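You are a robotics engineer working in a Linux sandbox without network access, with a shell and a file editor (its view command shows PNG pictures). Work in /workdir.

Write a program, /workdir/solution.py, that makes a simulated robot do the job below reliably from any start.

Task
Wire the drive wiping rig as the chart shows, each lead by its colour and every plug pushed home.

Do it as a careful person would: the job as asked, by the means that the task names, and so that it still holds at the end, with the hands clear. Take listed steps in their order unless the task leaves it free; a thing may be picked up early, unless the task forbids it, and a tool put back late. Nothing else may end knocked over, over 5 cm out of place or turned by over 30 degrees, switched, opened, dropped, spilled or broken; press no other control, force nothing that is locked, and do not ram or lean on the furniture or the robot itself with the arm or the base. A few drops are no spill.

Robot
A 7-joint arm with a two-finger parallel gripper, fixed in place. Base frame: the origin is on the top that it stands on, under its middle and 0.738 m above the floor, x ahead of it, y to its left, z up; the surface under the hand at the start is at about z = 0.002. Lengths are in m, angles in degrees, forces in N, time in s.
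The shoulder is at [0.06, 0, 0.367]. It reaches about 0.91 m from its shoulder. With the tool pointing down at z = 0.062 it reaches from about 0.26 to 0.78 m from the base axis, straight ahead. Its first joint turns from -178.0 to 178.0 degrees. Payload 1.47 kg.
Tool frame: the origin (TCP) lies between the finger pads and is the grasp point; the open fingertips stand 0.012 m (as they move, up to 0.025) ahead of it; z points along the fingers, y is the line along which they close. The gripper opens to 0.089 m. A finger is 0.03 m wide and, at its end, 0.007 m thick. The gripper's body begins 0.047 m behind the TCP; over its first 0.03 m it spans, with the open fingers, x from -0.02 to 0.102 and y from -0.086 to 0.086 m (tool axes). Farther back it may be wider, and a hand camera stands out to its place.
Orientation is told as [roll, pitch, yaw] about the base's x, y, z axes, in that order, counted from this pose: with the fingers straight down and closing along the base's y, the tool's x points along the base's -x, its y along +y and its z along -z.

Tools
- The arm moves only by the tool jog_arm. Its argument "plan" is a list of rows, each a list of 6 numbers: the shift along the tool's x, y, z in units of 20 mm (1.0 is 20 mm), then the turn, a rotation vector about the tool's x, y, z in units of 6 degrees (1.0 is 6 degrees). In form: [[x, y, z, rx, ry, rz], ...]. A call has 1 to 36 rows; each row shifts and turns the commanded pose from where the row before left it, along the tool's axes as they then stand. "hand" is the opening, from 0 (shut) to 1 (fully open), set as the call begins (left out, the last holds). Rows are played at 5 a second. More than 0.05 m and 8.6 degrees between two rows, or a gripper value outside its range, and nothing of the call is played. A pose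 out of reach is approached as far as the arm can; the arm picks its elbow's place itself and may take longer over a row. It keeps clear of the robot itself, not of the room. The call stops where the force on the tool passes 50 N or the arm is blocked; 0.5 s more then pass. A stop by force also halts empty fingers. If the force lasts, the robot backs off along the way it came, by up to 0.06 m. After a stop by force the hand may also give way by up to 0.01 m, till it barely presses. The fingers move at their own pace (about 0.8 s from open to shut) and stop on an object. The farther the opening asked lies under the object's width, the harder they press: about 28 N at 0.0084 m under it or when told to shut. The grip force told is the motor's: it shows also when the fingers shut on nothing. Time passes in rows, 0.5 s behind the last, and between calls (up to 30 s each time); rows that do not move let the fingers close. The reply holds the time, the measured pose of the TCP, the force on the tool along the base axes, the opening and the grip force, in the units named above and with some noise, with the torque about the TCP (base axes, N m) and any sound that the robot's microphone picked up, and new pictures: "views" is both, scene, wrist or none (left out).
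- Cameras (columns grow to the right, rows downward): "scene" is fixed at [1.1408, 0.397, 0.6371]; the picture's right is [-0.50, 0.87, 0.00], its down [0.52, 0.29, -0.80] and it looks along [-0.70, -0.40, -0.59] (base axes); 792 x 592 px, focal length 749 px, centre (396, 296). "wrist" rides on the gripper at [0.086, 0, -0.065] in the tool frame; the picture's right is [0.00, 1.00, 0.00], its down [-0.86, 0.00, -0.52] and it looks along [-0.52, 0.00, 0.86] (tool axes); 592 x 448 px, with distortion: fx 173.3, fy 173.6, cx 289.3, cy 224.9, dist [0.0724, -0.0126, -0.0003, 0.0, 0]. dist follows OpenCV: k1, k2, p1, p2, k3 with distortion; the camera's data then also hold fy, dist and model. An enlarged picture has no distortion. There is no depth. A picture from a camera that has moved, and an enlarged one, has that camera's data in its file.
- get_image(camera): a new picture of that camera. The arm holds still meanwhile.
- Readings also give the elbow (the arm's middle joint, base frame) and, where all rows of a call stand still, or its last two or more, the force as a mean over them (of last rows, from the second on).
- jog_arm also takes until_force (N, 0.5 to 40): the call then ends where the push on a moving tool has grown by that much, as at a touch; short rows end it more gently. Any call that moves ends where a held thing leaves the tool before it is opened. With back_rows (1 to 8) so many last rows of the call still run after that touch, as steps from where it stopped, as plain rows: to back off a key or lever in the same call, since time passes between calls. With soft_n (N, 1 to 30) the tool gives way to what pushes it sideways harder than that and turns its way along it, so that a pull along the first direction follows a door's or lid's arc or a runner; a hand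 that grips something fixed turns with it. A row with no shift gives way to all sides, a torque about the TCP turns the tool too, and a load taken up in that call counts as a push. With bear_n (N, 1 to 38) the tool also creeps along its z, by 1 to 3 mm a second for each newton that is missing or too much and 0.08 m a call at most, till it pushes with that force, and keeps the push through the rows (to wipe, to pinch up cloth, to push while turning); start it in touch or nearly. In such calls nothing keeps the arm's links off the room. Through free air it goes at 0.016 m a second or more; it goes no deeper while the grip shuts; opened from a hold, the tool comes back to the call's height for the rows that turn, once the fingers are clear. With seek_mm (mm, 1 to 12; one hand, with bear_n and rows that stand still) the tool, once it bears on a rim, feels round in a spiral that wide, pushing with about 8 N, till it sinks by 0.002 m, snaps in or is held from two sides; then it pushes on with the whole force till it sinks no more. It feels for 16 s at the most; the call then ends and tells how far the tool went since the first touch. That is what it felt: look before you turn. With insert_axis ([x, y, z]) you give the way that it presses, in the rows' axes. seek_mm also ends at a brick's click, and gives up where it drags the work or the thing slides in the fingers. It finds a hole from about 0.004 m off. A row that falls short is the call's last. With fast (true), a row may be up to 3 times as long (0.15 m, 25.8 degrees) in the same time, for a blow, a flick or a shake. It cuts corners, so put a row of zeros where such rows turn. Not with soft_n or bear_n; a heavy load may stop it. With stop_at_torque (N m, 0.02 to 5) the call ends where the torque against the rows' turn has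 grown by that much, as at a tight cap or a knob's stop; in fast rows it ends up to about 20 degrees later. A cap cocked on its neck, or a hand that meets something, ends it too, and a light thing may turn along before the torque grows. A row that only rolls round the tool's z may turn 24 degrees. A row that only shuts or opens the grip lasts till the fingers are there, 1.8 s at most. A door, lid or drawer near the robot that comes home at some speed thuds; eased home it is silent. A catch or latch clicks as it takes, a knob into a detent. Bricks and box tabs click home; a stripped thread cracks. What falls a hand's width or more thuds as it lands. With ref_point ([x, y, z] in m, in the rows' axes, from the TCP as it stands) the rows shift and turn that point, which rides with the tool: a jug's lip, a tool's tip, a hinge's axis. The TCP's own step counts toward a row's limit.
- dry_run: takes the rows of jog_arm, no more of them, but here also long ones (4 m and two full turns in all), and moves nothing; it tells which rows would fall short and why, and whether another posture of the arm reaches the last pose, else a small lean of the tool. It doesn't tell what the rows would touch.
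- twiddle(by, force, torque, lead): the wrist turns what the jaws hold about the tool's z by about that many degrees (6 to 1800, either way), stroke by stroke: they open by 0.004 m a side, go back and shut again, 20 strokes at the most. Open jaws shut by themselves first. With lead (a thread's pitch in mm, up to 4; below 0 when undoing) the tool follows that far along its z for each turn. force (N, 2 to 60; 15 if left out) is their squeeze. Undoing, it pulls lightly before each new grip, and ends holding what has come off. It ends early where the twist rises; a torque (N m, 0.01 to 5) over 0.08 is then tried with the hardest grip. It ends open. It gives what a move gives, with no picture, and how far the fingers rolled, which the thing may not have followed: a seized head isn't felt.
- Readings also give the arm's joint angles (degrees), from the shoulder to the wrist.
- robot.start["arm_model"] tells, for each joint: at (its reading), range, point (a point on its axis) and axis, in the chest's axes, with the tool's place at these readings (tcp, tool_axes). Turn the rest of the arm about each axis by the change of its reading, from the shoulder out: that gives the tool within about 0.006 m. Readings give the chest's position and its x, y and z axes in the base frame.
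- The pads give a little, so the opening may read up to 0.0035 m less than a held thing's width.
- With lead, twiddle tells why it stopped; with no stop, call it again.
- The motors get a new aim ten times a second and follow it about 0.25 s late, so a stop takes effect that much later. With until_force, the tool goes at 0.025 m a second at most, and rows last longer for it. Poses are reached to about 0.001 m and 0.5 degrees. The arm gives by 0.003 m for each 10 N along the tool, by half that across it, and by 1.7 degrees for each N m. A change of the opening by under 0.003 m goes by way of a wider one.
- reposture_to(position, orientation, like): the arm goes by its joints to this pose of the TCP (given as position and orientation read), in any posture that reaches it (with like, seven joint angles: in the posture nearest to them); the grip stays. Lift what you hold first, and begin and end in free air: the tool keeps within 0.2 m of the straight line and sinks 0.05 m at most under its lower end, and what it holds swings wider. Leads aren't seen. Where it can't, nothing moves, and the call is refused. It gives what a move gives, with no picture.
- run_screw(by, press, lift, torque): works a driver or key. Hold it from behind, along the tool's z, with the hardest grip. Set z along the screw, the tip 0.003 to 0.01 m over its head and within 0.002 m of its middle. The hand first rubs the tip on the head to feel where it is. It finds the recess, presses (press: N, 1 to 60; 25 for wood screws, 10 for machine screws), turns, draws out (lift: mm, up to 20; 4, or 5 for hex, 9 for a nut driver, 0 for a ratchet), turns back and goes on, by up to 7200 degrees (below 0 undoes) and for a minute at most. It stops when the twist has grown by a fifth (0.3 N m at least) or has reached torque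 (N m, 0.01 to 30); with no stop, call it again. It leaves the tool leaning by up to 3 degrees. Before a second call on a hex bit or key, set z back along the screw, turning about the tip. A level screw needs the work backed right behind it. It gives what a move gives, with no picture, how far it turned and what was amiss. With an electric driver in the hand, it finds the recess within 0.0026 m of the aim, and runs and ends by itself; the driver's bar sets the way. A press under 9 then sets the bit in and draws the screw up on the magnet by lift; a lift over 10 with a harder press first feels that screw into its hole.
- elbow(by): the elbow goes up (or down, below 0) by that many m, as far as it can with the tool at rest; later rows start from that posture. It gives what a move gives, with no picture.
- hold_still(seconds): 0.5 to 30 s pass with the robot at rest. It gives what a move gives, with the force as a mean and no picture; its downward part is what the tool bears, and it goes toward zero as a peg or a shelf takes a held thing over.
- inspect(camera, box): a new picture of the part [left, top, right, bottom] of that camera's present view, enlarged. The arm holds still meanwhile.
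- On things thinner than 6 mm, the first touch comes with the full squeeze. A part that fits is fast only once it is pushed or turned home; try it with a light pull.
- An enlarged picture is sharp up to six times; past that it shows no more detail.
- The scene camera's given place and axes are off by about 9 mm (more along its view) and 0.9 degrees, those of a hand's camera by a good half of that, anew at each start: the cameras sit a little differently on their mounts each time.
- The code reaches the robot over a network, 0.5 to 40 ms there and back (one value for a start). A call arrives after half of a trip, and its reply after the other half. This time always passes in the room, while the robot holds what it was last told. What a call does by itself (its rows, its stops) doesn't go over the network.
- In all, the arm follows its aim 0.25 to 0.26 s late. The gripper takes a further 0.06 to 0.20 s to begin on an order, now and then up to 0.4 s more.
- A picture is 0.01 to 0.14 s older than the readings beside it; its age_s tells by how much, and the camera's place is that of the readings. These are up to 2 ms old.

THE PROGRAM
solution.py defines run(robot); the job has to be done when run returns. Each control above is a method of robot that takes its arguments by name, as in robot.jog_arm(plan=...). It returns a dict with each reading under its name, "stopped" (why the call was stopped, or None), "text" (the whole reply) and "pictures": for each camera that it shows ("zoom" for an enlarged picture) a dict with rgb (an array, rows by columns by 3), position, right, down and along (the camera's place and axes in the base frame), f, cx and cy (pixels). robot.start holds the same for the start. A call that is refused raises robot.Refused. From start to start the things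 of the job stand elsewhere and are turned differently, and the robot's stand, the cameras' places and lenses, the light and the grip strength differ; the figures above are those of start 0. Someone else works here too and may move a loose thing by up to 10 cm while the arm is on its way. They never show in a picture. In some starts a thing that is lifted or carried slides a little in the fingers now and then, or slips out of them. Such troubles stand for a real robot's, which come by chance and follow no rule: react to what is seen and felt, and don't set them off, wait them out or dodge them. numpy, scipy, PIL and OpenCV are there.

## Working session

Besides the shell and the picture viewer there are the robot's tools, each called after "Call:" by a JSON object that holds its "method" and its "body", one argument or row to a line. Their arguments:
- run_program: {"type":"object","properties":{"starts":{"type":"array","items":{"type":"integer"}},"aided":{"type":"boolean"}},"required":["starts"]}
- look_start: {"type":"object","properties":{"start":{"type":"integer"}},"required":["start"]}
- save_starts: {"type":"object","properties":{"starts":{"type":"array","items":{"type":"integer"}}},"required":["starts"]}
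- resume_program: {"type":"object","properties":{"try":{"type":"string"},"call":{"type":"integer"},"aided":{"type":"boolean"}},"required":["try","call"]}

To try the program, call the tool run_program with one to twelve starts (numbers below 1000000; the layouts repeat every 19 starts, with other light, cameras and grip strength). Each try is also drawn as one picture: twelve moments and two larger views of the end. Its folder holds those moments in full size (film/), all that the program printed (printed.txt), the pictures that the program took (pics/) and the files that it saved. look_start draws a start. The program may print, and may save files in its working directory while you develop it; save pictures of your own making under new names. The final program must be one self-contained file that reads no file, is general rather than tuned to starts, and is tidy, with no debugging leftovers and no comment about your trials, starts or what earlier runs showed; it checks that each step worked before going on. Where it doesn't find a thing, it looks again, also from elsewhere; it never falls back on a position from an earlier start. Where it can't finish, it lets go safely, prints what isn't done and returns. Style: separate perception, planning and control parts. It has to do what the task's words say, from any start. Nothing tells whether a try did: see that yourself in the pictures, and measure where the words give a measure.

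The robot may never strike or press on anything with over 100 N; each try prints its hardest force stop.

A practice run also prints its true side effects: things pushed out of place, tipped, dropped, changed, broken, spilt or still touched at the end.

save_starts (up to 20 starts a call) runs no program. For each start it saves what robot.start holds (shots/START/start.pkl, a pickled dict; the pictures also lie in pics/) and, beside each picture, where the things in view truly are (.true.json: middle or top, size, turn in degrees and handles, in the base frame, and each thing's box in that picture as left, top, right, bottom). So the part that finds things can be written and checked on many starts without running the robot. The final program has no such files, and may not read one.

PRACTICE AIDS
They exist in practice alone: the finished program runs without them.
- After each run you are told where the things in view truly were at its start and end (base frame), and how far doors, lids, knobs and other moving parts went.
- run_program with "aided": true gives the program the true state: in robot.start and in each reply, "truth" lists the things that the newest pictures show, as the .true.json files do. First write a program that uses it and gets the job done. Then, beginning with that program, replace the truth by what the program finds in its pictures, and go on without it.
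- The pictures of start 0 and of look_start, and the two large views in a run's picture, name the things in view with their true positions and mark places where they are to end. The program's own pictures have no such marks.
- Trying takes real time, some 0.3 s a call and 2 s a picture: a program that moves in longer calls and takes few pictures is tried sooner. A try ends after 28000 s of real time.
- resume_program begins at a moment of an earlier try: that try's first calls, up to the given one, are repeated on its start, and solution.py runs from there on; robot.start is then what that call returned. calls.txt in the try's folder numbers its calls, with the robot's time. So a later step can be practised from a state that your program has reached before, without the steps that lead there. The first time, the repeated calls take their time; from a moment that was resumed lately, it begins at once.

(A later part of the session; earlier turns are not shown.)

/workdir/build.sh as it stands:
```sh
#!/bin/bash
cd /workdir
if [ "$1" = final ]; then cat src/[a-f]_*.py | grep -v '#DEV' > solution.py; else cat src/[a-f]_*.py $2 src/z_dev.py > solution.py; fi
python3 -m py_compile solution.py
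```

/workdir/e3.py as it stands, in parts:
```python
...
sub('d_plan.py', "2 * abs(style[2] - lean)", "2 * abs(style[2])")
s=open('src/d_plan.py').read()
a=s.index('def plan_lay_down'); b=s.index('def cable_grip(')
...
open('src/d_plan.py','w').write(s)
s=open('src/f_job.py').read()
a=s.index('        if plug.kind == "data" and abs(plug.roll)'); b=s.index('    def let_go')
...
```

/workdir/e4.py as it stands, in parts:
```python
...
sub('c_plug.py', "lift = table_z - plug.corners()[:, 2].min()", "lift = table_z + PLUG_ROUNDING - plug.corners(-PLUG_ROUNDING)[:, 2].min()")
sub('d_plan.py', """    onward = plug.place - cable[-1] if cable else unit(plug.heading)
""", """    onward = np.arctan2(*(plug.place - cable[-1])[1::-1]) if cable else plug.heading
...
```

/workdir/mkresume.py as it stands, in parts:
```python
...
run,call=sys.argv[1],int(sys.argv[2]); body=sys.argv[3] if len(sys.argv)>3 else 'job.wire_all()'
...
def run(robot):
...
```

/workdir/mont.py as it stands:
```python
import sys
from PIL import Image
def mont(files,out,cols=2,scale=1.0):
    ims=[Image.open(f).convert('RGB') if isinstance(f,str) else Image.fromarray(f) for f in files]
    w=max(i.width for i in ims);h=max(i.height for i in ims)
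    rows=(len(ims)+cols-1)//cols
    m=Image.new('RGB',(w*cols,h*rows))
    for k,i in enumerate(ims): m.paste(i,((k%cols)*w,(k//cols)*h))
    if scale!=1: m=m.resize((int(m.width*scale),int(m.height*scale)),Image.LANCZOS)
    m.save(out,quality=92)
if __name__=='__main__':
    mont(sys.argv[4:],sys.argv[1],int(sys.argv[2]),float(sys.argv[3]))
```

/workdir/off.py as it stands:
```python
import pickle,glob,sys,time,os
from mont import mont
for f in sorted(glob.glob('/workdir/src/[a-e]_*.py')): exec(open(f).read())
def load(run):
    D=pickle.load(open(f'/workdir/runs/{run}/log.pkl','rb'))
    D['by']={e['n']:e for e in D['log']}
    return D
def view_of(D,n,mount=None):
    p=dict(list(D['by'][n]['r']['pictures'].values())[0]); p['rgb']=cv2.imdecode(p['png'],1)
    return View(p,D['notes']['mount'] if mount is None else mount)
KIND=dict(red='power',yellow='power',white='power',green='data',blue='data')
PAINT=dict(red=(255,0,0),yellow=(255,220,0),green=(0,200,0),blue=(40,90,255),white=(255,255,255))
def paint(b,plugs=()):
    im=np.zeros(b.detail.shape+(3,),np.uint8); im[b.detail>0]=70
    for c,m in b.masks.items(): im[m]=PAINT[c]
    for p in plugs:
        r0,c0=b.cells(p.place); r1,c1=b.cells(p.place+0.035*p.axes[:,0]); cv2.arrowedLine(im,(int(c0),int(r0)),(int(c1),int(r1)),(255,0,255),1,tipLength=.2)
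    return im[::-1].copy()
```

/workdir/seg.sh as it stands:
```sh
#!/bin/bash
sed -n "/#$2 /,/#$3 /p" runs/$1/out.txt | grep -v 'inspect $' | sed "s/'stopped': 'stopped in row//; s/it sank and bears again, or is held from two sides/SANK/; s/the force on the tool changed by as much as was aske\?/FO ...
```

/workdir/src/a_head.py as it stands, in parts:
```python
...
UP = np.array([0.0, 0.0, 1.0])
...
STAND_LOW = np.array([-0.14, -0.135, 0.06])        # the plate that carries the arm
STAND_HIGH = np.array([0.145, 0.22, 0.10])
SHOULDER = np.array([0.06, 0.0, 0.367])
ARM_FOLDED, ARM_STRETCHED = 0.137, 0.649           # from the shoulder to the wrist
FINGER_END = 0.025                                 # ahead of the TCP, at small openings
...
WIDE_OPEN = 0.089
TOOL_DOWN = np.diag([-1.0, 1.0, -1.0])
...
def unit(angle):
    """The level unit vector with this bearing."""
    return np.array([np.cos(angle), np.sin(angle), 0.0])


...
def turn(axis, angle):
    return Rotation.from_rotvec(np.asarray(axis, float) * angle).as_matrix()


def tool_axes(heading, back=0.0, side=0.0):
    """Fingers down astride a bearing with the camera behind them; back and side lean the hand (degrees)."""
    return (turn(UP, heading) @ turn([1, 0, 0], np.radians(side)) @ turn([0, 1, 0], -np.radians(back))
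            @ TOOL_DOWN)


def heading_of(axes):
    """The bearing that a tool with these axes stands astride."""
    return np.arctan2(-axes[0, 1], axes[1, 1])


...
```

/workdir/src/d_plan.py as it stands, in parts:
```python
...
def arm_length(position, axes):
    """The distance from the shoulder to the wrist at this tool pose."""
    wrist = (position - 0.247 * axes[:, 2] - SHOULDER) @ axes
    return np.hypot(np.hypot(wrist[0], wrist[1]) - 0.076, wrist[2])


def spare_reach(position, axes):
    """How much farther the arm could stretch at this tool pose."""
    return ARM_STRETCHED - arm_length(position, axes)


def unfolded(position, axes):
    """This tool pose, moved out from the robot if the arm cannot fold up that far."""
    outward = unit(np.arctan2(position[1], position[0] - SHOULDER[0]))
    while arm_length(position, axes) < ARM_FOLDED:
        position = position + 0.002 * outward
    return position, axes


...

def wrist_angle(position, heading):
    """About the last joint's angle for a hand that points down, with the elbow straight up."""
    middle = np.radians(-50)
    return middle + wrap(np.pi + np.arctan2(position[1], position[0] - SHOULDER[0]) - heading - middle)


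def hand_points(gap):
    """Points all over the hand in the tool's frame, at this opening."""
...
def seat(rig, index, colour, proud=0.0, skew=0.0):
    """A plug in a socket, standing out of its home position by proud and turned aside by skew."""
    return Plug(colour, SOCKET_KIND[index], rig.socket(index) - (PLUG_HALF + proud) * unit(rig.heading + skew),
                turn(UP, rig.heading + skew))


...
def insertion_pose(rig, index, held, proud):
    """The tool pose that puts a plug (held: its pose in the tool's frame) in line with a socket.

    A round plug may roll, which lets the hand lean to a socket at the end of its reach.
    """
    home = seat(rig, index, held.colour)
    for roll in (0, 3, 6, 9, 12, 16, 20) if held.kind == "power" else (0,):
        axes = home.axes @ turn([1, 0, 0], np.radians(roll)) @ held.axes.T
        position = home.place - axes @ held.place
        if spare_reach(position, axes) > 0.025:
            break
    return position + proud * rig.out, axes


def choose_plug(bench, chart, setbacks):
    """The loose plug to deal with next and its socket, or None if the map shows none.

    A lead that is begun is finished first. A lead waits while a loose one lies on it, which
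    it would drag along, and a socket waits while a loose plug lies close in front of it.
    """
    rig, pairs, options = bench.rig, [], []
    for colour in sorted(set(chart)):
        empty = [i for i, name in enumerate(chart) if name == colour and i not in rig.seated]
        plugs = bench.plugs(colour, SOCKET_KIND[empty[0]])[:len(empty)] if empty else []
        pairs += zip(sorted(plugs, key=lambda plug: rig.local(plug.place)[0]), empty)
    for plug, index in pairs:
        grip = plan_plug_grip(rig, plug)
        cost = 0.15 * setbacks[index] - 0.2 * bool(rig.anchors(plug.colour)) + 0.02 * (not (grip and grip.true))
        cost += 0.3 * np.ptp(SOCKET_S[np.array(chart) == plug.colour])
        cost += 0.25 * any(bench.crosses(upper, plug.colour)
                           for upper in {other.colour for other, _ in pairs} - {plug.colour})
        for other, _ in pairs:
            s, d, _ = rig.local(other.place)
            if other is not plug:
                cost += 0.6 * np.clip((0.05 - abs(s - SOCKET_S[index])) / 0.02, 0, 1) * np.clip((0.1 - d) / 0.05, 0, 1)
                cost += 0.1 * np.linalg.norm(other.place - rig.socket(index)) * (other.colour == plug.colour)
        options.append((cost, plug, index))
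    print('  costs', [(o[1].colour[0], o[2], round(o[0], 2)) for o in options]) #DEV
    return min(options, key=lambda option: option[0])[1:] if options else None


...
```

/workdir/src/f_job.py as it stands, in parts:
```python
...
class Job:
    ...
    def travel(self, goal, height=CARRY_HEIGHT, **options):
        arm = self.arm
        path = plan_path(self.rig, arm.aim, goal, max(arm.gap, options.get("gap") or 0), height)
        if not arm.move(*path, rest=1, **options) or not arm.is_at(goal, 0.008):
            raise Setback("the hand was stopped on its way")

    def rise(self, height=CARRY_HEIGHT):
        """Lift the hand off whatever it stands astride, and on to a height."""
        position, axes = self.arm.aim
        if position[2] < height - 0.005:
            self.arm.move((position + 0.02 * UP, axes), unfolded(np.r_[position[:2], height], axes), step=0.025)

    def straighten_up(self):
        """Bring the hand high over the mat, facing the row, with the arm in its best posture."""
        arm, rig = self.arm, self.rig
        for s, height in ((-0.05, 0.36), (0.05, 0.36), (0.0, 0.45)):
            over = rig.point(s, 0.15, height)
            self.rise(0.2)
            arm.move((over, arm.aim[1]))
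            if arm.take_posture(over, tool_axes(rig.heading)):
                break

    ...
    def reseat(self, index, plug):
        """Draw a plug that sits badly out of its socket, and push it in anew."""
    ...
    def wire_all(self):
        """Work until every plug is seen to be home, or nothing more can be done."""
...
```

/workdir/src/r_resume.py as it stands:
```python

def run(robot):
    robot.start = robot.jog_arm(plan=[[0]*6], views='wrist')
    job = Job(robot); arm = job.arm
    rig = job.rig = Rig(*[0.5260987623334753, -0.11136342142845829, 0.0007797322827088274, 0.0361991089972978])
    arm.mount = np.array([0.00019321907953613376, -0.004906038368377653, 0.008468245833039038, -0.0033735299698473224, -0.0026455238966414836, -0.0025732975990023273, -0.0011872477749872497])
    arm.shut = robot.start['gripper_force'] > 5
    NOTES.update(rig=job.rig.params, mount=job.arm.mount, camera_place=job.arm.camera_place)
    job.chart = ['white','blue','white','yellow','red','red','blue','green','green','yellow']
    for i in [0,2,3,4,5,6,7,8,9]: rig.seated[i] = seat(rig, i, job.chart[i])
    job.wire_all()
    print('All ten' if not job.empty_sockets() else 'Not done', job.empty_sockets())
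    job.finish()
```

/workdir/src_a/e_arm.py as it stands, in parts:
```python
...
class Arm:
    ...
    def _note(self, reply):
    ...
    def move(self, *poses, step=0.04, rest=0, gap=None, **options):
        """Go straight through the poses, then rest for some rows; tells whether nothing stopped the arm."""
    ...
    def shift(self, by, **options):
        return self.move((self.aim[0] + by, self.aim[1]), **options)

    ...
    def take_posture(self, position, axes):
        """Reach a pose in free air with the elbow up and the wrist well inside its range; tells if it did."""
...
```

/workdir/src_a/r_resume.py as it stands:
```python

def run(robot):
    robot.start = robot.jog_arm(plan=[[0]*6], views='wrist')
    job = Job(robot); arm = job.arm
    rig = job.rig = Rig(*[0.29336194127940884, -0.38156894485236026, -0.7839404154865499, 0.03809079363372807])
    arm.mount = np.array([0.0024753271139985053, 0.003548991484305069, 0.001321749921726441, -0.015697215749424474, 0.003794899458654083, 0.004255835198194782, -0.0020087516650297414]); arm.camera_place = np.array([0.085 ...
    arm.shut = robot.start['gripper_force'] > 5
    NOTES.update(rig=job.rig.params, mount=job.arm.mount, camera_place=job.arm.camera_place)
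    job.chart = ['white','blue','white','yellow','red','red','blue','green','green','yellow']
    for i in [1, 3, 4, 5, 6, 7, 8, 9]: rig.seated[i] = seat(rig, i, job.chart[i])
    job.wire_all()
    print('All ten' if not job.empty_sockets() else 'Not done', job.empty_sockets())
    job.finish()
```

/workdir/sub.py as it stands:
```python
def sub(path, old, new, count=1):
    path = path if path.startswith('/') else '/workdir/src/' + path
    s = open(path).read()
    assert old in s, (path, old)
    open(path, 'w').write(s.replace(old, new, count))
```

```bash
cd /workdir && grep -h "tow/wire" runs/01[125]*/out.txt runs/022*/out.txt | grep -E "g1[34]\.[0-9]" | awk 'NR%2==0' | sed "s/'stopped': 'stopped in row//; s/the force on the tool//" | cut -c1-130 | head -24; python3 - <<'EOF'
from off import *
D=load('022_start380060')
for n in (218,219,220):
    r=D['by'][n]['r']; ax=Rotation.from_euler("xyz", r["orientation"], degrees=True).as_matrix() @ TOOL_DOWN
    H=hand_points(0.014); P=np.array(r['position'])+H@ax.T
    d=np.linalg.norm(np.maximum(np.maximum(STAND_LOW-P,P-STAND_HIGH),0),axis=1); print(n,d.min().round(4),H[d.argmin()].round(3),P[d.argmin()].round(3),r['moment'], (ax@np.array(D['by'][n]['kw']['plan']).sum(0)[:3]*20).round(2))
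print(D['by'][220]['r']['text'][:900]); print(D['notes'])
EOF
cat > mkres3.py <<'EOF'
import sys,subprocess
subprocess.run(['python3','mkresume.py',sys.argv[1],sys.argv[2],'exec('+repr(open(sys.argv[3]).read())+', globals(), locals()); return'])
EOF
cat > body1.py <<'EOF'
for name, d in dict(up=(0,0,1),down=(0,0,-1),xp=(1,0,0),xm=(-1,0,0),yp=(0,1,0),ym=(0,-1,0)).items():
    for step, n in ((0.002, 5), (0.02, 1)):
        row = np.r_[arm.axes.T @ np.array(d) * step / 0.02, 0, 0, 0].tolist()
        print(name, step, robot.dry_run(plan=[row] * n)['text'][:260].replace(chr(10), ' '))
arm.move(rest=3, gap=WIDE_OPEN)
for by in (0.03,):
    r = robot.elbow(by=by); print(r['text'][:500]); arm._note(r); arm.aim = arm.pose
    arm.shift(0.01 * UP, step=0.002); print(arm.joints)
    job.rise(0.12); print(arm.joints)
EOF
python3 mkres3.py 022_start380060 245 body1.py
```

```text
  #210 tow/wire t374 p[788.3  -5.3  29.6] o[-0.2, -10.2, -60.1] F[-0.4 -0.6  0.8] g14.2 j19,-106 { 7:  changed by as much as was a
  #26 tow/wire t52 p[ 615.6 -468.2   29.6] o[0.0, -10.1, -79.8] F[-0.3 -0.4  0.8] g13.5 j4,-131 { 7:  changed by as much as was as
  #113 tow/wire t204 p[ 192.7 -150.7   29.5] o[-0.2, -10.0, -158.8] F[ 0.4 -0.1  1. ] g13.9 j27,10 { 5:  changed by as much as was
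  #80 tow/wire t138 p[ 213.4 -101.4   29.7] o[-0.1, -10.1, -133.3] F[ 0.2  0.7 -1. ] g14.4 j27,9 
  #159 tow/wire t270 p[ 403.2 -442.4   27.3] o[-0.1, -0.1, -131.6] F[-1.  -0.3  0.1] g13.8 j-1,-101 { 8:  changed by as much as wa
  #221 tow/wire t359 p[790.   47.7  29.6] o[-0.1, -9.8, -51.8] F[0.1 0.8 0. ] g14.0 j9,-114 { 5:  changed by as much as was aske'}
  #84 tow/wire t146 p[758.1 173.3  29.5] o[0.1, 10.0, -155.0] F[ 0.6  0.1 -0.2] g13.8 j2,-12 { 7:  changed by as much as was aske'
  #85 tow/wire t144 p[ 213.3 -101.4   29.5] o[-0.1, -10.1, -133.7] F[-0.4 -0.7  1.9] g14.2 j30,9 { 6:  changed by as much as was a
  #205 tow/wire t346 p[ 404.1 -441.6   27.3] o[0.0, -0.1, -132.0] F[-0.3  0.3 -0.2] g14.0 j-3,-103 { 7:  changed by as much as was
  #85 tow/wire t140 p[760.9 175.4  29.7] o[0.0, -10.1, 23.9] F[0.4 0.3 0.4] g14.3 j28,-176 { 7:  changed by as much as was aske'}
  #150 tow/wire t249 p[ 587.  -476.5   29.5] o[0.0, 10.0, 175.5] F[-0.1  0.2  1.1] g14.1 j-6,-49 { 7:  changed by as much as was a
  #206 tow/wire t351 p[ 355.5 -153.4   27.1] o[0.0, 0.1, -106.5] F[-0.4 -0.9  1.9] g14.1 j-1,-113 { 8:  changed by as much as was 
  #224 tow/wire t375 p[ 385.2 -173.6   27.2] o[0.1, -0.1, -131.1] F[ 0.2 -0.8 -0.2] g14.5 j-6,-92 { 7:  changed by as much as was 
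  #242 tow/wire t401 p[ 389.4 -146.    27.2] o[0.0, 0.1, -136.6] F[-0.5  0.2 -0.6] g14.1 j-8,-89 { 7:  changed by as much as was a
  #274 tow/wire t446 p[ 356.  -120.7   27.4] o[0.0, -0.1, -111.2] F[-0.1  0.   0.5] g14.5 j-8,-129 { 7:  changed by as much as was
  #184 tow/wire t320 p[789.4  47.4  29.5] o[0.0, -10.0, -51.9] F[-0.3 -1.1  0. ] g14.0 j2,-116 { 8:  changed by as much as was ask
  #83 tow/wire t139 p[231.1 -16.1  29.6] o[0.0, -10.2, -123.2] F[-0.2 -0.9  0.4] g14.2 j11,22 { 8:  changed by as much as was aske
  #227 tow/wire t369 p[790.3  -4.8  29.4] o[-0.2, -10.0, -60.0] F[0.  0.3 0.9] g13.7 j1,-112 { 5:  changed by as much as was aske'
  #211 tow/wire t368 p[215.4 117.6  29.5] o[-0.1, -9.7, -119.9] F[1.  0.  0.3] g13.9 j-3,20 { 7:  changed by as much as was aske'}
  #137 tow/wire t224 p[ 584.3 -476.2   29.4] o[0.2, 10.1, 177.6] F[-0.1  0.1  0.5] g13.9 j-18,-58 { 8:  changed by as much as was 
  #212 tow/wire t346 p[ 383.1 -147.5   27.3] o[0.0, 0.2, -129.0] F[0.  1.  0.3] g13.7 j1,-75 { 6:  changed by as much as was aske'
  #260 tow/wire t430 p[214.7 117.2  29.6] o[0.0, -10.1, -118.6] F[ 0.7  0.2 -0.5] g14.0 j-3,19 { 7:  changed by as much as was ask
  #284 tow/wire t454 p[671.6   9.1  27.3] o[-0.1, 0.1, -99.4] F[-0.1 -0.5  1.3] g13.0 j7,-75 { 5:  changed by as much as was aske'
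  #171 tow/wire t285 p[649.9 166.1  27.2] o[0.1, 0.0, -100.0] F[ 0.2 -0.2 -0.2] g14.2 j5,-60 { 7:  changed by as much as was aske'
218 0.0088 [-0.012 -0.066 -0.04 ] [0.154 0.144 0.088] [0.01, -0.02, 0.01] [  1.1    0.11 -56.22]
219 0.0105 [-0.012 -0.066 -0.04 ] [0.155 0.145 0.074] [0.0, 0.02, -0.01] [ 4.000e-01 -1.000e-02 -1.494e+01]
220 0.0112 [-0.012 -0.066 -0.04 ] [0.156 0.144 0.071] [-0.03, -0.01, 0.0] [-0.28 -0.38 -4.26]
t: 372.1
position: [0.2167, 0.1173, 0.0294]
orientation: [0.1, -9.8, -118.1]
contact_force: [-0.1, -0.9, -0.6]
moment: [-0.03, -0.01, 0.0]
finger_gap: 0.0141
gripper_force: 0.0
joint angles: [42.7, 16.3, -12.0, 170.2, -37.6, 2.9, 6.7]
elbow: [0.1643, 0.0817, 0.6349]
joints allow a turn about the tool's z of: [220.0, -70.0]
chest position: [0.0001, 0.0001, 0.3671]
chest axes: [[1.0, 0.0, 0.0], [0.0, 1.0, 0.0], [0.0, 0.0, 1.0]]
stops so far: 1, the hardest at 50 N
stopped in row 8: the force on the tool passed its limit at 50 N (the readings are from after the stop); the commanded pose is now the measured one
{'rig': array([ 0.47645774, -0.06283397, -0.00175221,  0.03772519]), 'mount': array([-0.00340536, -0.00124253, -0.00888859,  0.00107163,  0.00961904,
        0.0024442 , -0.00120862]), 'camera_place': array([ 0.0853, -0.0004, -0.0637])}
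[0, 1, 2, 3, 4, 5, 6, 7, 8, 9]
```

Call:
{"method": "resume_program", "body": {
  "try": "022_start380060",
  "call": 245
}}

```text
start 380060: the program ran to its end; ended at 424 s after 17 calls; force stops 1, the hardest at 50 N; side effects: none; picture: runs/023_start380060/film.png
truly, at the start (base frame, m): green data lead middle [0.783, 0.113, 0.005]; green lead plug middle [0.831, -0.011, 0.01], turned -176.0 degrees; green lead plug middle [0.755, -0.016, 0.01], turned -176.0 degrees; yellow power lead middle [0.665, 0.144, 0.005]; yellow lead plug middle [0.668, 0.011, 0.01], turned 165.0 degrees; yellow lead plug middle [0.595, 0.031, 0.01], turned 165.0 degrees; red power lead middle [0.451, 0.165, 0.005]; red lead plug middle [0.546, 0.072, 0.01], turned -151.0 degrees; red lead plug middle [0.48, 0.035, 0.01], turned -151.0 degrees; blue data lead middle [0.324, 0.109, 0.005]; blue lead plug middle [0.352, -0.021, 0.01], turned 176.0 degrees; blue lead plug middle [0.276, -0.016, 0.01], turned 174.0 degrees; white power lead middle [0.274, 0.183, 0.006]; white lead plug middle [0.265, 0.052, 0.01], turned 156.0 degrees; white lead plug middle [0.193, 0.076, 0.01], turned 160.0 degrees
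truly, at the end (base frame, m): green data lead middle [0.604, 0.073, 0.018]; green lead plug middle [0.653, -0.051, 0.038], turned -179.0 degrees; green lead plug middle [0.583, -0.051, 0.038], turned -180.0 degrees; yellow power lead middle [0.554, 0.053, 0.023]; yellow lead plug middle [0.697, -0.052, 0.038], turned -180.0 degrees; yellow lead plug middle [0.409, -0.052, 0.038], turned -180.0 degrees; red power lead middle [0.486, 0.073, 0.017]; red lead plug middle [0.507, -0.052, 0.038], turned -180.0 degrees; red lead plug middle [0.447, -0.052, 0.038], turned -180.0 degrees; blue data lead middle [0.422, 0.062, 0.02]; blue lead plug middle [0.545, -0.051, 0.038], turned -179.0 degrees; blue lead plug middle [0.301, -0.051, 0.038], turned 180.0 degrees; white power lead middle [0.32, 0.074, 0.019]; white lead plug middle [0.371, -0.052, 0.038], turned -180.0 degrees; white lead plug middle [0.257, -0.052, 0.038], turned -180.0 degrees; wiring chart middle [0.467, -0.325, 0.135], turned 178.0 degrees
```

```bash
cd /workdir; grep -v "dry_run" runs/023*/out.txt | cut -c1-260 | grep -v "^$" | head -70
```

```text
  #1 <module>/_run_code t419 p[257.3 -44.8  67.5] o[0.1, 1.3, -89.9] F[ 0.1 -0.1 -0. ] g22.7 j21,-80 {'stops so far': '1, the hardest at 50 N'}
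up 0.002 every row is in reach
up 0.02 would fall short: row 1 (row 1: the arm can't take that pose from this posture; short by 0.02 m and 0.0 degrees; another posture of the arm reaches the last pose)
down 0.002 every row is in reach
down 0.02 every row is in reach
xp 0.002 every row is in reach
xp 0.02 every row is in reach
xm 0.002 every row is in reach
xm 0.02 every row is in reach
yp 0.002 every row is in reach
yp 0.02 every row is in reach
ym 0.002 every row is in reach
ym 0.02 every row is in reach
  #14 <module> t421 p[257.4 -44.8  67.5] o[0.1, 1.3, -89.9] F[-0.   0.  -0.2] g88.6 j21,-80 {'stops so far': '1, the hardest at 50 N'}
  #15 <module>/<module> t422 p[257.3 -44.8  67.5] o[0.1, 1.3, -89.9] F[ 0.   0.3 -0.6] g88.6 j21,-80 {'out of reach, approached as far as the arm can': 'row 1', 'stops so far': '1, the hardest at 50 N'}
t: 421.8
position: [0.2573, -0.0448, 0.0675]
orientation: [0.1, 1.3, -89.9]
contact_force: [0.0, 0.3, -0.6]
moment: [-0.01, 0.0, 0.0]
finger_gap: 0.0886
gripper_force: 0.0
joint angles: [-49.2, 2.7, 21.4, 178.4, -37.4, -0.4, -80.4]
elbow: [0.1105, -0.0336, 0.6575]
out of reach, approached as far as the arm can: row 1
chest position: [0.0001, 0.0001, 0.3671]
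chest axes: [[1.0, 0.0, 0.0], [0.0, 1.0, 0.0], [0.0, 0.0, 1.0]]
stops so far: 1, the hardest at 50 N
  #16 <module> t423 p[257.4 -44.8  67.5] o[0.1, 1.3, -89.9] F[ 0.4  0.2 -0.2] g88.6 j21,-80 {'stops so far': '1, the hardest at 50 N'}
[-49.2, 2.7, 21.4, 178.4, -37.4, -0.4, -80.4]
  #17 rise/<module> t424 p[257.3 -44.8  67.5] o[0.1, 1.3, -89.9] F[-0.5 -1.   0. ] g88.6 j21,-80 {'out of reach, approached as far as the arm can': "row 1 (row 1: the arm can't take that pose from this posture; short by", 'stops so far': '1, the hardest at 50 
[-49.2, 2.7, 21.4, 178.4, -37.4, -0.4, -80.4]
real time 5
```

```bash
cd /workdir && cat > e5.py <<'EOF'
from sub import sub
s=open('src/d_plan.py').read()
a=s.index('def unfolded'); b=s.index('def wrist_angle')
s=s[:a]+'''def outward(position):
    """The level direction from the shoulder to a place."""
    return unit(np.arctan2(position[1], position[0] - SHOULDER[0]))


def unfolded(position, axes):
    """This tool pose, moved out from the robot if the arm cannot fold up that far."""
    while arm_length(position, axes) < ARM_FOLDED:
        position = position + 0.002 * outward(position)
    return position, axes


def drawn_in(position, axes):
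    """This tool pose, moved in towards the robot if the arm would be nearly stretched there."""
    inward = -outward(position)
    while spare_reach(position, axes) < 0.03:
        position = position + 0.002 * inward
    return position, axes


def leaned_out(position, axes):
    """This tool pose, leaned about its fingertips so that the wrist comes away from the shoulder."""
    leaned = turn(np.cross(UP, outward(position)), np.radians(6)) @ axes
    return position + FINGER_END * (axes - leaned)[:, 2], leaned


'''+s[b:]
a=s.index('    home = seat(rig, index, held.colour)'); b=s.index('def choose_plug')
s=s[:a]+'''    home, poses = seat(rig, index, held.colour), []
    for roll in (0, 3, -3, 6, -6, 9, -9, 12, 16, 20) if held.kind == "power" else (0,):
        axes = home.axes @ turn([1, 0, 0], np.radians(roll)) @ held.axes.T
        poses.append((home.place - axes @ held.place, axes))
    position, axes = max(poses, key=lambda pose: min(0.025, spare_reach(*pose), arm_length(*pose) - ARM_FOLDED))
    return position + proud * rig.out, axes


'''+s[b:]
open('src/d_plan.py','w').write(s)
sub('d_plan.py', "lean to a socket at the end of its reach.", "lean to a socket at either end of its reach.")
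sub('f_job.py', '''        position, axes = self.arm.aim
        if position[2] < height - 0.005:
            self.arm.move((position + 0.02 * UP, axes), unfolded(np.r_[position[:2], height], axes), step=0.025)
''', '''        arm = self.arm
        for cramped in (False, True, True):
            if arm.aim[0][2] > height - 0.005:
                break
            if cramped:
                arm.move(leaned_out(*arm.aim), until_force=5)
            position, axes = arm.aim
            if not arm.move((position + 0.02 * UP, axes), unfolded(np.r_[position[:2], height], axes), step=0.025):
                break
''')
sub('f_job.py', "            if arm.take_posture(over, tool_axes(rig.heading)):", "            if arm.position[2] > 0.15 and arm.take_posture(over, tool_axes(rig.heading)):")
EOF
python3 e5.py; ./seg.sh 022_start380140 186 204 | cut -c1-200;  ./seg.sh 022_start380140 225 240 | cut -c1-200 | grep -E "seat 3|pushed|heard"; cat > body1.py <<'EOF'
job.rise(); print(arm.joints)
job.straighten_up()
job.reseat(0, rig.seated[0]); print(arm.joints)
job.wire_all()
EOF
python3 mkres3.py 022_start380060 245 body1.py
```

```text
 #186 settle/line_up t296 p[ 420.4 -365.6 52.3] o[0.2, 0.0, 173.2] F[-0.3 -0.5 0. ] g21.2 
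 #187 grasp/pick_up t298 p[ 420.2 -366.2 32.3] o[-0.1, 0.1, 173.1] F[-1. 0.2 1.5] g21.0 
 #188 grasp/pick_up t299 p[ 420.4 -365.3 32.6] o[-0.1, 0.1, 173.1] F[-0.5 -0.5 0.8] g15.5 
grip True 15.5
 #189 travel/carry t302 p[ 304.9 -343.3 87.9] o[-0.2, -14.2, -135.0] F[0.3 0.2 1.1] g15.5 
 #190 travel/carry t304 p[ 278.8 -371.5 57.6] o[0.0, -14.7, -135.1] F[-0.5 -0.1 0. ] g15.5 
expected yellow [ 272. -378.3 37.3] h-135 pitch0.3 roll0 a0.00
held yellow [ 272.7 -377.4 38.1] h-135 pitch1.3 roll-0 a0.67
 #192 settle/insert t305 p[ 272.2 -376. 58.7] o[0.0, -14.7, -135.1] F[0.6 0.2 0.2] g15.5 
 #193 settle/insert t306 p[ 271.8 -377. 58.6] o[-0.2, -14.2, -134.5] F[ 0.9 -0.6 -0.1] g15.5 
 #194 push_home/insert t315 p[ 264.6 -383.7 54.8] o[-0.5, -13.5, -133.7] F[ 6.4 5.9 -1.5] g14.7 { 3: SANK; ', 'went': [-0.0029, -0.0029, -0.0034]}
pushed yellow [ 258.1 -390.2 34.3] h-134 pitch-0.9 roll-0 a3.05
NO SNAP
 #195 back_out/insert t317 p[ 279.5 -369.6 55.2] o[-0.5, -13.6, -133.7] F[-0.3 0.3 -0.4] g14.7 
 #196 settle/back_out t318 p[ 278.8 -370.2 57.6] o[-0.1, -14.5, -134.8] F[-0.8 0.1 -0.1] g14.7 
expected yellow [ 272. -377. 37.3] h-135 pitch0.1 roll-0 a0.00
held yellow [ 273.9 -375. 37.8] h-135 pitch2.6 roll-0 a0.69
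 #198 settle/insert t319 p[ 271.8 -377.1 58.8] o[-0.1, -14.5, -134.8] F[-0.7 0.1 -0.5] g14.7 
 #199 settle/insert t320 p[ 271.8 -377. 58.7] o[-0.1, -14.4, -134.8] F[-0.2 0.7 -0.8] g14.7 
 #200 push_home/insert t327 p[ 264.5 -384.1 55.8] o[-0.1, -13.4, -134.5] F[ 6.2 5.8 -2.2] g14.7 { 3: SANK; ', 'went': [-0.0033, -0.0031, -0.0022]}
pushed yellow [ 258. -390.6 35.3] h-135 pitch-1.0 roll-0 a2.73
 #201 push_home/insert t330 p[ 261.8 -386.8 56.8] o[-0.1, -12.5, -134.0] F[ 0.9 -0.1 0. ] g15.1 { 12: FORCE', 'heard': 'snap'}
 #202 let_go/push_home t331 p[ 261.6 -386.6 56.5] o[-0.2, -13.7, -134.5] F[-0.1 -0.3 -0.1] g22.8 
 #203 rise/let_go t332 p[ 260.9 -387.1 87.6] o[-0.2, -13.7, -134.5] F[ 1.1 -0.1 0.6] g22.8 
 #204 travel/survey t335 p[ 288.1 -258.1 234.2] o[0.1, -0.2, -134.8] F[-0.4 0. -0.2] g30.0 
seat 3 proud 1.9 yellow [ 258.2 -391.9 37.7] h-136 pitch1.6 roll-2 a0.98
 #234 back_out/reseat t381 p[ 275.1 -374.1 54.5] o[0.0, 0.1, -135.8] F[ 0.6 -0.2 0.7] g14.8 {'heard': 'pop'}
 #238 push_home/insert t386 p[ 258.5 -390.6 55.9] o[-0.2, 2.5, -134.3] F[5.6 4.2 1.1] g14.8 { 3: SANK; ', 'went': [-0.0049, -0.0049, 0.0005], 'heard': 'snap'}
pushed yellow [ 256.6 -392.5 38.5] h-134 pitch-0.8 roll-0 a0.38
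[0, 1, 2, 3, 4, 5, 6, 7, 8, 9]
```

Call:
{"method": "resume_program", "body": {
  "try": "022_start380060",
  "call": 245
}}

```text
start 380060: the program crashed; ended at 439 s after 28 calls; force stops 0; side effects: none; picture: runs/024_start380060/film.png
truly, at the start (base frame, m): green data lead middle [0.783, 0.113, 0.005]; green lead plug middle [0.831, -0.011, 0.01], turned -176.0 degrees; green lead plug middle [0.755, -0.016, 0.01], turned -176.0 degrees; yellow power lead middle [0.665, 0.144, 0.005]; yellow lead plug middle [0.668, 0.011, 0.01], turned 165.0 degrees; yellow lead plug middle [0.595, 0.031, 0.01], turned 165.0 degrees; red power lead middle [0.451, 0.165, 0.005]; red lead plug middle [0.546, 0.072, 0.01], turned -151.0 degrees; red lead plug middle [0.48, 0.035, 0.01], turned -151.0 degrees; blue data lead middle [0.324, 0.109, 0.005]; blue lead plug middle [0.352, -0.021, 0.01], turned 176.0 degrees; blue lead plug middle [0.276, -0.016, 0.01], turned 174.0 degrees; white power lead middle [0.274, 0.183, 0.006]; white lead plug middle [0.265, 0.052, 0.01], turned 156.0 degrees; white lead plug middle [0.193, 0.076, 0.01], turned 160.0 degrees
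truly, at the end (base frame, m): green data lead middle [0.604, 0.073, 0.018]; green lead plug middle [0.653, -0.051, 0.038], turned -179.0 degrees; green lead plug middle [0.583, -0.051, 0.038], turned -180.0 degrees; yellow power lead middle [0.554, 0.053, 0.023]; yellow lead plug middle [0.697, -0.052, 0.038], turned -180.0 degrees; yellow lead plug middle [0.409, -0.052, 0.038], turned -180.0 degrees; red power lead middle [0.486, 0.073, 0.017]; red lead plug middle [0.507, -0.052, 0.038], turned -180.0 degrees; red lead plug middle [0.447, -0.052, 0.038], turned -180.0 degrees; blue data lead middle [0.422, 0.062, 0.02]; blue lead plug middle [0.545, -0.051, 0.038], turned -179.0 degrees; blue lead plug middle [0.301, -0.051, 0.038], turned 180.0 degrees; white power lead middle [0.32, 0.074, 0.019]; white lead plug middle [0.371, -0.052, 0.038], turned -180.0 degrees; white lead plug middle [0.257, -0.052, 0.038], turned -180.0 degrees; wiring chart middle [0.467, -0.325, 0.135], turned 178.0 degrees
Traceback (most recent call last):
  File "solution.py", line 1694, in run
    _run(spy)
    ~~~~^^^^^
  File "solution.py", line 1640, in run
    exec('job.rise(); print(arm.joints)\njob.straighten_up()\njob.reseat(0, rig.seated[0]); print(arm.joints)\njob.wire_all()\n', globals(), locals()); return
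    ~~~~^^^^^^^^^^^^^^^^^^^^^^^^^^^^^^^^^^^^^^^^^^^^^^^^^^^^^^^^^^^^^^^^^^^^^^^^^^^^^^^^^^^^^^^^^^^^^^^^^^^^^^^^^^^^^^^^^^^^^^^^^^^^^^^^^^^^^^^^^^^^^^
  File "<string>", line 3, in <module>
  File "solution.py", line 1548, in reseat
    arm.settle(grip.above(grip.sink + 0.002))
    ~~~~~~~~~~^^^^^^^^^^^^^^^^^^^^^^^^^^^^^^^
  File "solution.py", line 1141, in settle
    raise Setback("the hand did not get to its place")
<run_path>.Setback: the hand did not get to its place
```

```bash
cd /workdir; ./seg.sh 024_start380060 1 99 | sed "s/.\?'stops so far.*//" | cut -c1-200 | head -50
```

```text
 #1 <module>/_run_code t419 p[257.3 -44.8 67.5] o[0.1, 1.3, -89.9] F[ 0.1 -0.1 -0. ] g22.7 
 #2 rise/<module> t420 p[257.3 -44.8 67.5] o[0.1, 1.3, -89.9] F[-0.1 0.3 -0.4] g22.7 {'out of reach, approached as far as the arm can': "row 1 (row 1: the arm can't take that pose from this posture; s
 #3 rise/<module> t420 p[257.3 -44.8 67.5] o[0.1, 1.3, -89.9] F[ 0.1 1. -0.5] g22.7 {'out of reach, approached as far as the arm can': "row 1 (row 1: the arm would meet the robot's body; short by 0.00
 #4 rise/<module> t421 p[257.4 -44.9 67.3] o[0.0, 1.4, -89.9] F[-0.3 -0.1 0. ] g22.7 {'out of reach, approached as far as the arm can': "row 1 (row 1: the arm can't take that pose from this posture; s
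 #5 rise/<module> t422 p[257.5 -44.9 67. ] o[-0.6, 1.5, -89.9] F[ 0. -0.3 -0.4] g22.7 {'out of reach, approached as far as the arm can': "row 1 (row 1: the arm would meet the robot's body; short by 0.
 #6 rise/<module> t423 p[257.5 -44.9 67. ] o[-0.6, 1.5, -89.9] F[ 0. 0.2 -0.9] g22.7 {'out of reach, approached as far as the arm can': "row 1 (row 1: the arm can't take that pose from this posture; s
[-58.4, 2.9, 31.6, 178.1, -34.5, 0.8, -82.4]
 #7 rise/straighten_up t424 p[257.5 -44.9 67. ] o[-0.6, 1.5, -89.9] F[0. 0.1 0.3] g22.7 {'out of reach, approached as far as the arm can': "row 1 (row 1: the arm can't take that pose from this posture
 #8 rise/straighten_up t424 p[257.5 -44.9 67. ] o[-0.6, 1.5, -89.9] F[ 0.9 0.4 -0.1] g22.7 {'out of reach, approached as far as the arm can': "row 1 (row 1: the arm would meet the robot's body; short 
 #9 rise/straighten_up t425 p[257.5 -44.9 67. ] o[-0.6, 1.5, -89.9] F[-0.5 0.1 0.5] g22.7 {'out of reach, approached as far as the arm can': "row 1 (row 1: the arm can't take that pose from this postu
 #10 rise/straighten_up t426 p[257.5 -44.9 67. ] o[-0.6, 1.5, -89.9] F[ 1.1 -0.1 -0.4] g22.7 {'out of reach, approached as far as the arm can': "row 1 (row 1: the arm would meet the robot's body; shor
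 #11 rise/straighten_up t426 p[257.5 -44.9 67. ] o[-0.6, 1.5, -89.9] F[ 0.2 -0.4 0.2] g22.7 {'out of reach, approached as far as the arm can': "row 1 (row 1: the arm can't take that pose from this pos
 #12 straighten_up/<module> t427 p[257.5 -44.9 67. ] o[-0.6, 1.5, -89.9] F[ 0.4 0.4 -0.7] g22.7 {'out of reach, approached as far as the arm can': "row 1 (row 1: the arm can't take that pose from this
 #13 rise/straighten_up t428 p[257.5 -44.9 67. ] o[-0.6, 1.5, -89.9] F[-0.5 0.1 -0.7] g22.7 {'out of reach, approached as far as the arm can': "row 1 (row 1: the arm can't take that pose from this pos
 #14 rise/straighten_up t428 p[257.5 -44.9 67. ] o[-0.6, 1.5, -89.9] F[-0.1 0.4 0.7] g22.7 {'out of reach, approached as far as the arm can': "row 1 (row 1: the arm would meet the robot's body; short 
 #15 rise/straighten_up t429 p[257.5 -44.9 67. ] o[-0.6, 1.5, -89.9] F[-0.1 -0.3 1.1] g22.7 {'out of reach, approached as far as the arm can': "row 1 (row 1: the arm can't take that pose from this pos
 #16 rise/straighten_up t430 p[257.5 -44.9 67. ] o[-0.6, 1.5, -89.9] F[0. 0.2 0. ] g22.7 {'out of reach, approached as far as the arm can': "row 1 (row 1: the arm would meet the robot's body; short by
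 #17 rise/straighten_up t431 p[257.5 -44.9 67. ] o[-0.6, 1.5, -89.9] F[0.4 0.4 0.7] g22.7 {'out of reach, approached as far as the arm can': "row 1 (row 1: the arm can't take that pose from this postu
 #18 straighten_up/<module> t431 p[257.5 -44.9 67. ] o[-0.6, 1.5, -89.9] F[ 0. -0.2 0.4] g22.7 {'out of reach, approached as far as the arm can': "row 1 (row 1: the arm can't take that pose from this 
 #19 rise/straighten_up t432 p[257.5 -44.9 67. ] o[-0.6, 1.5, -89.9] F[ 0.2 -0.2 0.3] g22.7 {'out of reach, approached as far as the arm can': "row 1 (row 1: the arm can't take that pose from this pos
 #20 rise/straighten_up t433 p[257.5 -44.9 67. ] o[-0.6, 1.5, -89.9] F[ 0. 0. -1.] g22.7 {'out of reach, approached as far as the arm can': "row 1 (row 1: the arm would meet the robot's body; short by
 #21 rise/straighten_up t434 p[257.5 -44.9 67. ] o[-0.6, 1.5, -89.9] F[-0.6 0. 0.1] g22.7 {'out of reach, approached as far as the arm can': "row 1 (row 1: the arm can't take that pose from this postu
 #22 rise/straighten_up t434 p[257.5 -44.9 67. ] o[-0.6, 1.5, -89.9] F[-0.5 -0.4 0.4] g22.7 {'out of reach, approached as far as the arm can': "row 1 (row 1: the arm would meet the robot's body; short
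 #23 rise/straighten_up t435 p[257.5 -44.9 67. ] o[-0.6, 1.5, -89.9] F[ 0.1 -0.4 0. ] g22.7 {'out of reach, approached as far as the arm can': "row 1 (row 1: the arm can't take that pose from this pos
 #24 straighten_up/<module> t436 p[257.5 -44.9 67. ] o[-0.6, 1.5, -89.9] F[0.6 0.2 0.2] g22.7 {'out of reach, approached as far as the arm can': "row 1 (row 1: the arm can't take that pose from this p
The white plug in socket 1 is seated anew.
 #25 travel/come_down t437 p[257.5 -44.9 67. ] o[-0.6, 1.5, -89.9] F[0.4 0.2 0.4] g20.9 {'out of reach, approached as far as the arm can': "row 1 (row 1: the arm can't take that pose from this posture
 #26 settle/reseat t438 p[257.5 -44.9 67. ] o[-0.6, 1.5, -89.9] F[ 0. 0.3 -0.3] g20.9 {'out of reach, approached as far as the arm can': "row 1 (row 1: the arm can't take that pose from this posture; 
 #27 settle/reseat t438 p[257.5 -44.9 67. ] o[-0.6, 1.5, -89.9] F[0.7 0.1 0. ] g20.9 {'out of reach, approached as far as the arm can': "row 1 (row 1: the arm would meet the robot's body; short by 0.0
 #28 settle/reseat t439 p[257.5 -44.9 67. ] o[-0.6, 1.5, -89.9] F[ 0. 0.1 -0.2] g20.9 {'out of reach, approached as far as the arm can': "row 1 (row 1: the arm would meet the robot's body; short by 0.
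Traceback (most recent call last):
 File "solution.py", line 1694, in run
 _run(spy)
 ~~~~^^^^^
 File "solution.py", line 1640, in run
 exec('job.rise(); print(arm.joints)\njob.straighten_up()\njob.reseat(0, rig.seated[0]); print(arm.joints)\njob.wire_all()\n', globals(), locals()); return
 ~~~~^^^^^^^^^^^^^^^^^^^^^^^^^^^^^^^^^^^^^^^^^^^^^^^^^^^^^^^^^^^^^^^^^^^^^^^^^^^^^^^^^^^^^^^^^^^^^^^^^^^^^^^^^^^^^^^^^^^^^^^^^^^^^^^^^^^^^^^^^^^^^^
 File "<string>", line 3, in <module>
 File "solution.py", line 1548, in reseat
 arm.settle(grip.above(grip.sink + 0.002))
 ~~~~~~~~~~^^^^^^^^^^^^^^^^^^^^^^^^^^^^^^^
 File "solution.py", line 1141, in settle
 raise Setback("the hand did not get to its place")
<run_path>.Setback: the hand did not get to its place
real time 14
```

```bash
cd /workdir && cat > body1.py <<'EOF'
o = outward(arm.position); b = -unit(heading_of(arm.axes))
for name, legs in dict(o5=[0.005*o], o10=[0.01*o], o20=[0.02*o], o30=[0.03*o], b20=[0.02*b], b45=[0.045*b], b45o30=[0.045*b, 0.03*o], b45o10=[0.045*b, 0.01*o], d10=[-0.01*UP], d10o5=[-0.01*UP, 0.005*o]).items():
    rows = [np.r_[arm.axes.T @ leg / 0.02, 0, 0, 0].tolist() for leg in legs + [0.01 * UP, 0.02 * UP + 0.006 * o, 0.02 * UP+ 0.006 * o, 0.03 * UP]]
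    print(name, robot.dry_run(plan=rows)['text'][:200].replace(chr(10), ' '))
arm.shift(0.045 * b, step=0.004, until_force=5); print(arm.joints)
arm.shift(0.03 * o, step=0.004, until_force=5); print(arm.joints)
job.rise(); print(arm.joints)
job.straighten_up()
job.reseat(0, rig.seated[0]); print(arm.joints)
job.wire_all()
EOF
sed -i 's/globals(), locals())/dict(globals(), **locals()))/' mkres3.py; python3 mkres3.py 022_start380060 245 body1.py
```

```text
[0, 1, 2, 3, 4, 5, 6, 7, 8, 9]
```

Call:
{"method": "resume_program", "body": {
  "try": "022_start380060",
  "call": 245
}}

```text
start 380060: the program ran to its end; ended at 460 s after 36 calls; force stops 0; side effects: none; picture: runs/025_start380060/film.png
truly, at the start (base frame, m): green data lead middle [0.783, 0.113, 0.005]; green lead plug middle [0.831, -0.011, 0.01], turned -176.0 degrees; green lead plug middle [0.755, -0.016, 0.01], turned -176.0 degrees; yellow power lead middle [0.665, 0.144, 0.005]; yellow lead plug middle [0.668, 0.011, 0.01], turned 165.0 degrees; yellow lead plug middle [0.595, 0.031, 0.01], turned 165.0 degrees; red power lead middle [0.451, 0.165, 0.005]; red lead plug middle [0.546, 0.072, 0.01], turned -151.0 degrees; red lead plug middle [0.48, 0.035, 0.01], turned -151.0 degrees; blue data lead middle [0.324, 0.109, 0.005]; blue lead plug middle [0.352, -0.021, 0.01], turned 176.0 degrees; blue lead plug middle [0.276, -0.016, 0.01], turned 174.0 degrees; white power lead middle [0.274, 0.183, 0.006]; white lead plug middle [0.265, 0.052, 0.01], turned 156.0 degrees; white lead plug middle [0.193, 0.076, 0.01], turned 160.0 degrees
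truly, at the end (base frame, m): green data lead middle [0.604, 0.073, 0.018]; green lead plug middle [0.653, -0.051, 0.038], turned -179.0 degrees; green lead plug middle [0.583, -0.051, 0.038], turned -180.0 degrees; yellow power lead middle [0.554, 0.053, 0.023]; yellow lead plug middle [0.697, -0.052, 0.038], turned -180.0 degrees; yellow lead plug middle [0.409, -0.052, 0.038], turned -180.0 degrees; red power lead middle [0.486, 0.073, 0.017]; red lead plug middle [0.507, -0.052, 0.038], turned -180.0 degrees; red lead plug middle [0.447, -0.052, 0.038], turned -180.0 degrees; blue data lead middle [0.422, 0.062, 0.02]; blue lead plug middle [0.545, -0.051, 0.038], turned -179.0 degrees; blue lead plug middle [0.301, -0.051, 0.038], turned 180.0 degrees; white power lead middle [0.318, 0.074, 0.02]; white lead plug middle [0.371, -0.052, 0.038], turned -180.0 degrees; white lead plug middle [0.257, -0.052, 0.038], turned -180.0 degrees; wiring chart middle [0.467, -0.325, 0.135], turned 178.0 degrees
```

```bash
cd /workdir; ./seg.sh 025_start380060 1 99 | grep -v dry_run | sed "s/.\?'stops so far.*//" | cut -c1-170 | head -42; python3 -c "
from off import *
D=load('025_start380060')
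for e in D['log'][14:32]:
    if 'joint angles' in e['r']: print(e['n'],e['r']['joint angles'])"
```

```text
 #1 <module>/_run_code t419 p[257.3 -44.8 67.5] o[0.1, 1.3, -89.9] F[ 0.1 -0.1 -0. ] g22.7 
o5 would fall short: row 2, 3, 4, 5 (row 2: the arm can't take that pose from this posture; short by 0.01 m and 0.0 degrees; another posture of the arm reaches the last p
o10 would fall short: row 2, 3, 4, 5 (row 2: the arm can't take that pose from this posture; short by 0.01 m and 0.0 degrees; another posture of the arm reaches the last 
o20 would fall short: row 2 (row 2: the arm can't take that pose from this posture; short by 0.009 m and 0.0 degrees; another posture of the arm reaches the last pose)
o30 would fall short: row 2 (row 2: the arm can't take that pose from this posture; short by 0.006 m and 0.0 degrees; another posture of the arm reaches the last pose)
b20 would fall short: row 2, 3, 4, 5 (row 2: joint 4 at its end (1 is at the shoulder); short by 0.01 m and 0.0 degrees; another posture of the arm reaches the last pose)
b45 would fall short: row 2, 3, 4, 5 (row 2: joint 4 at its end (1 is at the shoulder); short by 0.01 m and 0.0 degrees; another posture of the arm reaches the last pose)
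b45o30 would fall short: row 3 (row 3: the arm can't take that pose from this posture; short by 0.007 m and 0.0 degrees; another posture of the arm reaches the last pose)
b45o10 would fall short: row 3, 4, 5, 6 (row 3: the arm can't take that pose from this posture; short by 0.01 m and 0.0 degrees; another posture of the arm reaches the la
d10 would fall short: row 3, 4, 5 (row 3: the arm can't take that pose from this posture; short by 0.021 m and 0.0 degrees; another posture of the arm reaches the last po
d10o5 would fall short: row 4, 5, 6 (row 4: the arm can't take that pose from this posture; short by 0.021 m and 0.0 degrees; another posture of the arm reaches the last 
 #12 <module> t422 p[257.3 -0.9 67.7] o[0.0, 1.4, -89.9] F[-0.2 0.1 -0.7] g22.7 
[-37.7, 2.8, 18.7, 178.2, -48.4, -0.6, -60.8]
 #13 <module> t424 p[286.6 -7. 67.7] o[0.0, 1.4, -89.9] F[0. 0. 0.4] g22.7 
[-45.8, 5.8, 29.5, 173.7, -40.3, 2.3, -66.3]
 #14 rise/<module> t426 p[286.1 -7.2 88.8] o[0.0, 1.5, -89.9] F[ 0.4 0.4 -0.6] g22.7 
[-26.2, -5.5, 32.2, 176.1, 27.6, 9.5, -111.6]
 #15 rise/straighten_up t428 p[285.8 -7.1 200.4] o[0.1, 1.4, -89.9] F[-0.1 0. 0.2] g22.7 
 #16 straighten_up/<module> t429 p[425.5 87.6 360.1] o[-0.1, 1.4, -89.9] F[0.5 1.2 0. ] g22.7 
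 #17 take_posture/straighten_up t431 p[426.9 87.3 360.3] o[0.1, 0.2, -90.0] F[ 0.4 -0.7 -0.3] g22.7 
The white plug in socket 1 is seated anew.
 #18 travel/come_down t435 p[256.4 -43.6 71.6] o[-0.2, -0.1, -90.4] F[0.1 0.1 0. ] g21.1 
 #19 settle/reseat t436 p[256.5 -43.6 71.7] o[-0.2, -0.1, -90.4] F[0. 0.2 0. ] g21.1 
 #20 settle/reseat t437 p[255.9 -42.7 72.6] o[-0.1, -0.2, -89.9] F[ 0.4 -0.9 0. ] g21.1 
 #21 grasp/reseat t439 p[255.9 -41.3 57.3] o[-0.2, -0.1, -89.9] F[ 0. -1. -0.2] g21.1 
 #22 grasp/reseat t440 p[256.9 -41.3 57.4] o[0.1, -0.1, -90.1] F[1.6 0.4 1. ] g15.3 
 #23 back_out/reseat t442 p[256. -22. 56.3] o[-0.1, -0.1, -90.3] F[ 0.5 -0.3 0.1] g14.8 {'heard': 'pop',
 #24 settle/back_out t444 p[257.8 -19.8 57.2] o[-5.9, -0.2, -90.1] F[-0.3 0.3 0.3] g14.8 
expected white [255.8 -25. 37.6] h-90 pitch0.1 roll-6 a0.00
held white [255. -25.3 37.5] h-90 pitch1.2 roll-6 a0.82
 #26 settle/insert t445 p[257.8 -28.9 56.9] o[-5.9, -0.2, -90.1] F[ 0.3 -0.4 -0.1] g14.8 
 #27 settle/insert t446 p[258.6 -28.4 57. ] o[-5.9, -0.2, -90.1] F[-0.4 -0.3 -0.8] g14.8 
 #28 push_home/insert t450 p[259.1 -41.7 57.8] o[-6.1, 0.9, -89.8] F[0.5 7.6 1.4] g14.8 { 3: SANK; ', 'went': [0.0, -0.0068, 0.0004], 'heard': 'snap',
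pushed white [257. -46.5 38.2] h-90 pitch-1.0 roll-6 a-0.06
 #29 let_go/push_home t451 p[259.1 -41.7 57.7] o[-6.1, 0.9, -89.8] F[0.2 0.1 0.2] g22.7 
 #30 rise/let_go t453 p[258.5 -41.9 87.7] o[-6.1, 0.9, -89.8] F[ 0.6 -0.6 -0.8] g22.7 
[-38.6, -8.0, 33.0, 176.4, 15.8, 17.1, -111.8]
 #31 travel/sight_seats t456 p[308.7 -64.7 116.1] o[0.0, 0.0, -90.1] F[ 0.5 0.7 -0.4] g88.6 
seat 0 proud -0.2 white [256.5 -46.7 37.7] h-89 pitch1.2 roll-6 a0.95
seat 1 proud 0.1 blue [300.7 -46.5 37.7] h-90 pitch0.0 roll0 a1.00
seat 2 proud -0.1 white [370.3 -46.7 37.8] h-90 pitch0.8 roll1 a0.95
 #33 travel/sight_seats t458 p[477.7 -62.8 113.3] o[-0.1, 0.0, -90.1] F[ 0.7 0. -0.3] g88.6 
15 [-25.5, -45.2, 28.2, 173.0, 27.1, 51.8, -112.5]
16 [-31.4, -25.3, 37.9, 130.5, 17.6, 70.9, -92.3]
17 [14.2, -19.1, -0.8, 130.8, -0.1, 68.2, -76.6]
18 [-9.3, -0.6, -11.9, 180.1, -23.9, 0.7, -86.9]
19 [-9.2, -0.6, -12.0, 180.1, -23.8, 0.7, -87.0]
20 [-9.5, -1.1, -11.9, 180.3, -24.9, 1.0, -86.5]
21 [1.6, 9.1, -31.0, 175.0, -58.7, -5.3, -60.7]
22 [4.1, 9.5, -33.4, 175.0, -58.8, -6.0, -60.2]
23 [11.6, 10.8, -36.7, 174.2, -65.7, -7.0, -48.8]
24 [-84.7, 17.2, 58.2, 169.8, -70.6, 18.5, -46.5]
26 [-86.2, 16.9, 57.5, 169.7, -70.4, 18.3, -48.8]
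27 [-86.0, 17.1, 57.5, 169.5, -70.3, 18.5, -48.7]
28 [-89.7, 16.9, 57.8, 169.3, -67.0, 18.3, -55.9]
29 [-89.7, 16.9, 57.8, 169.3, -67.0, 18.3, -55.8]
30 [-38.6, -8.0, 33.0, 176.4, 15.8, 17.1, -111.8]
31 [-38.5, -10.9, 29.0, 171.5, 16.5, 18.8, -115.5]
```

```bash
cd /workdir && cat > e6.py <<'EOF'
from sub import sub
s=open('src/d_plan.py').read()
a=s.index('def leaned_out'); b=s.index('def wrist_angle')
open('src/d_plan.py','w').write(s[:a]+s[b:])
sub('f_job.py', '''                arm.move(leaned_out(*arm.aim), until_force=5)
''', '''                # The folded arm cannot go straight up: slide off along the cable and go farther out.
                arm.shift(-0.045 * unit(heading_of(arm.axes)), step=0.004, until_force=4)
                arm.shift(0.04 * outward(arm.position), step=0.004, until_force=4)
''')
EOF
python3 e6.py; ./build.sh; python3 -c "print([s%19 for s in (570060,570079,570098,570160,570179,570180,570200,570220,570240,570260,570280,570300)])"
```

```text
[3, 3, 3, 8, 8, 9, 10, 11, 12, 13, 14, 15]
```

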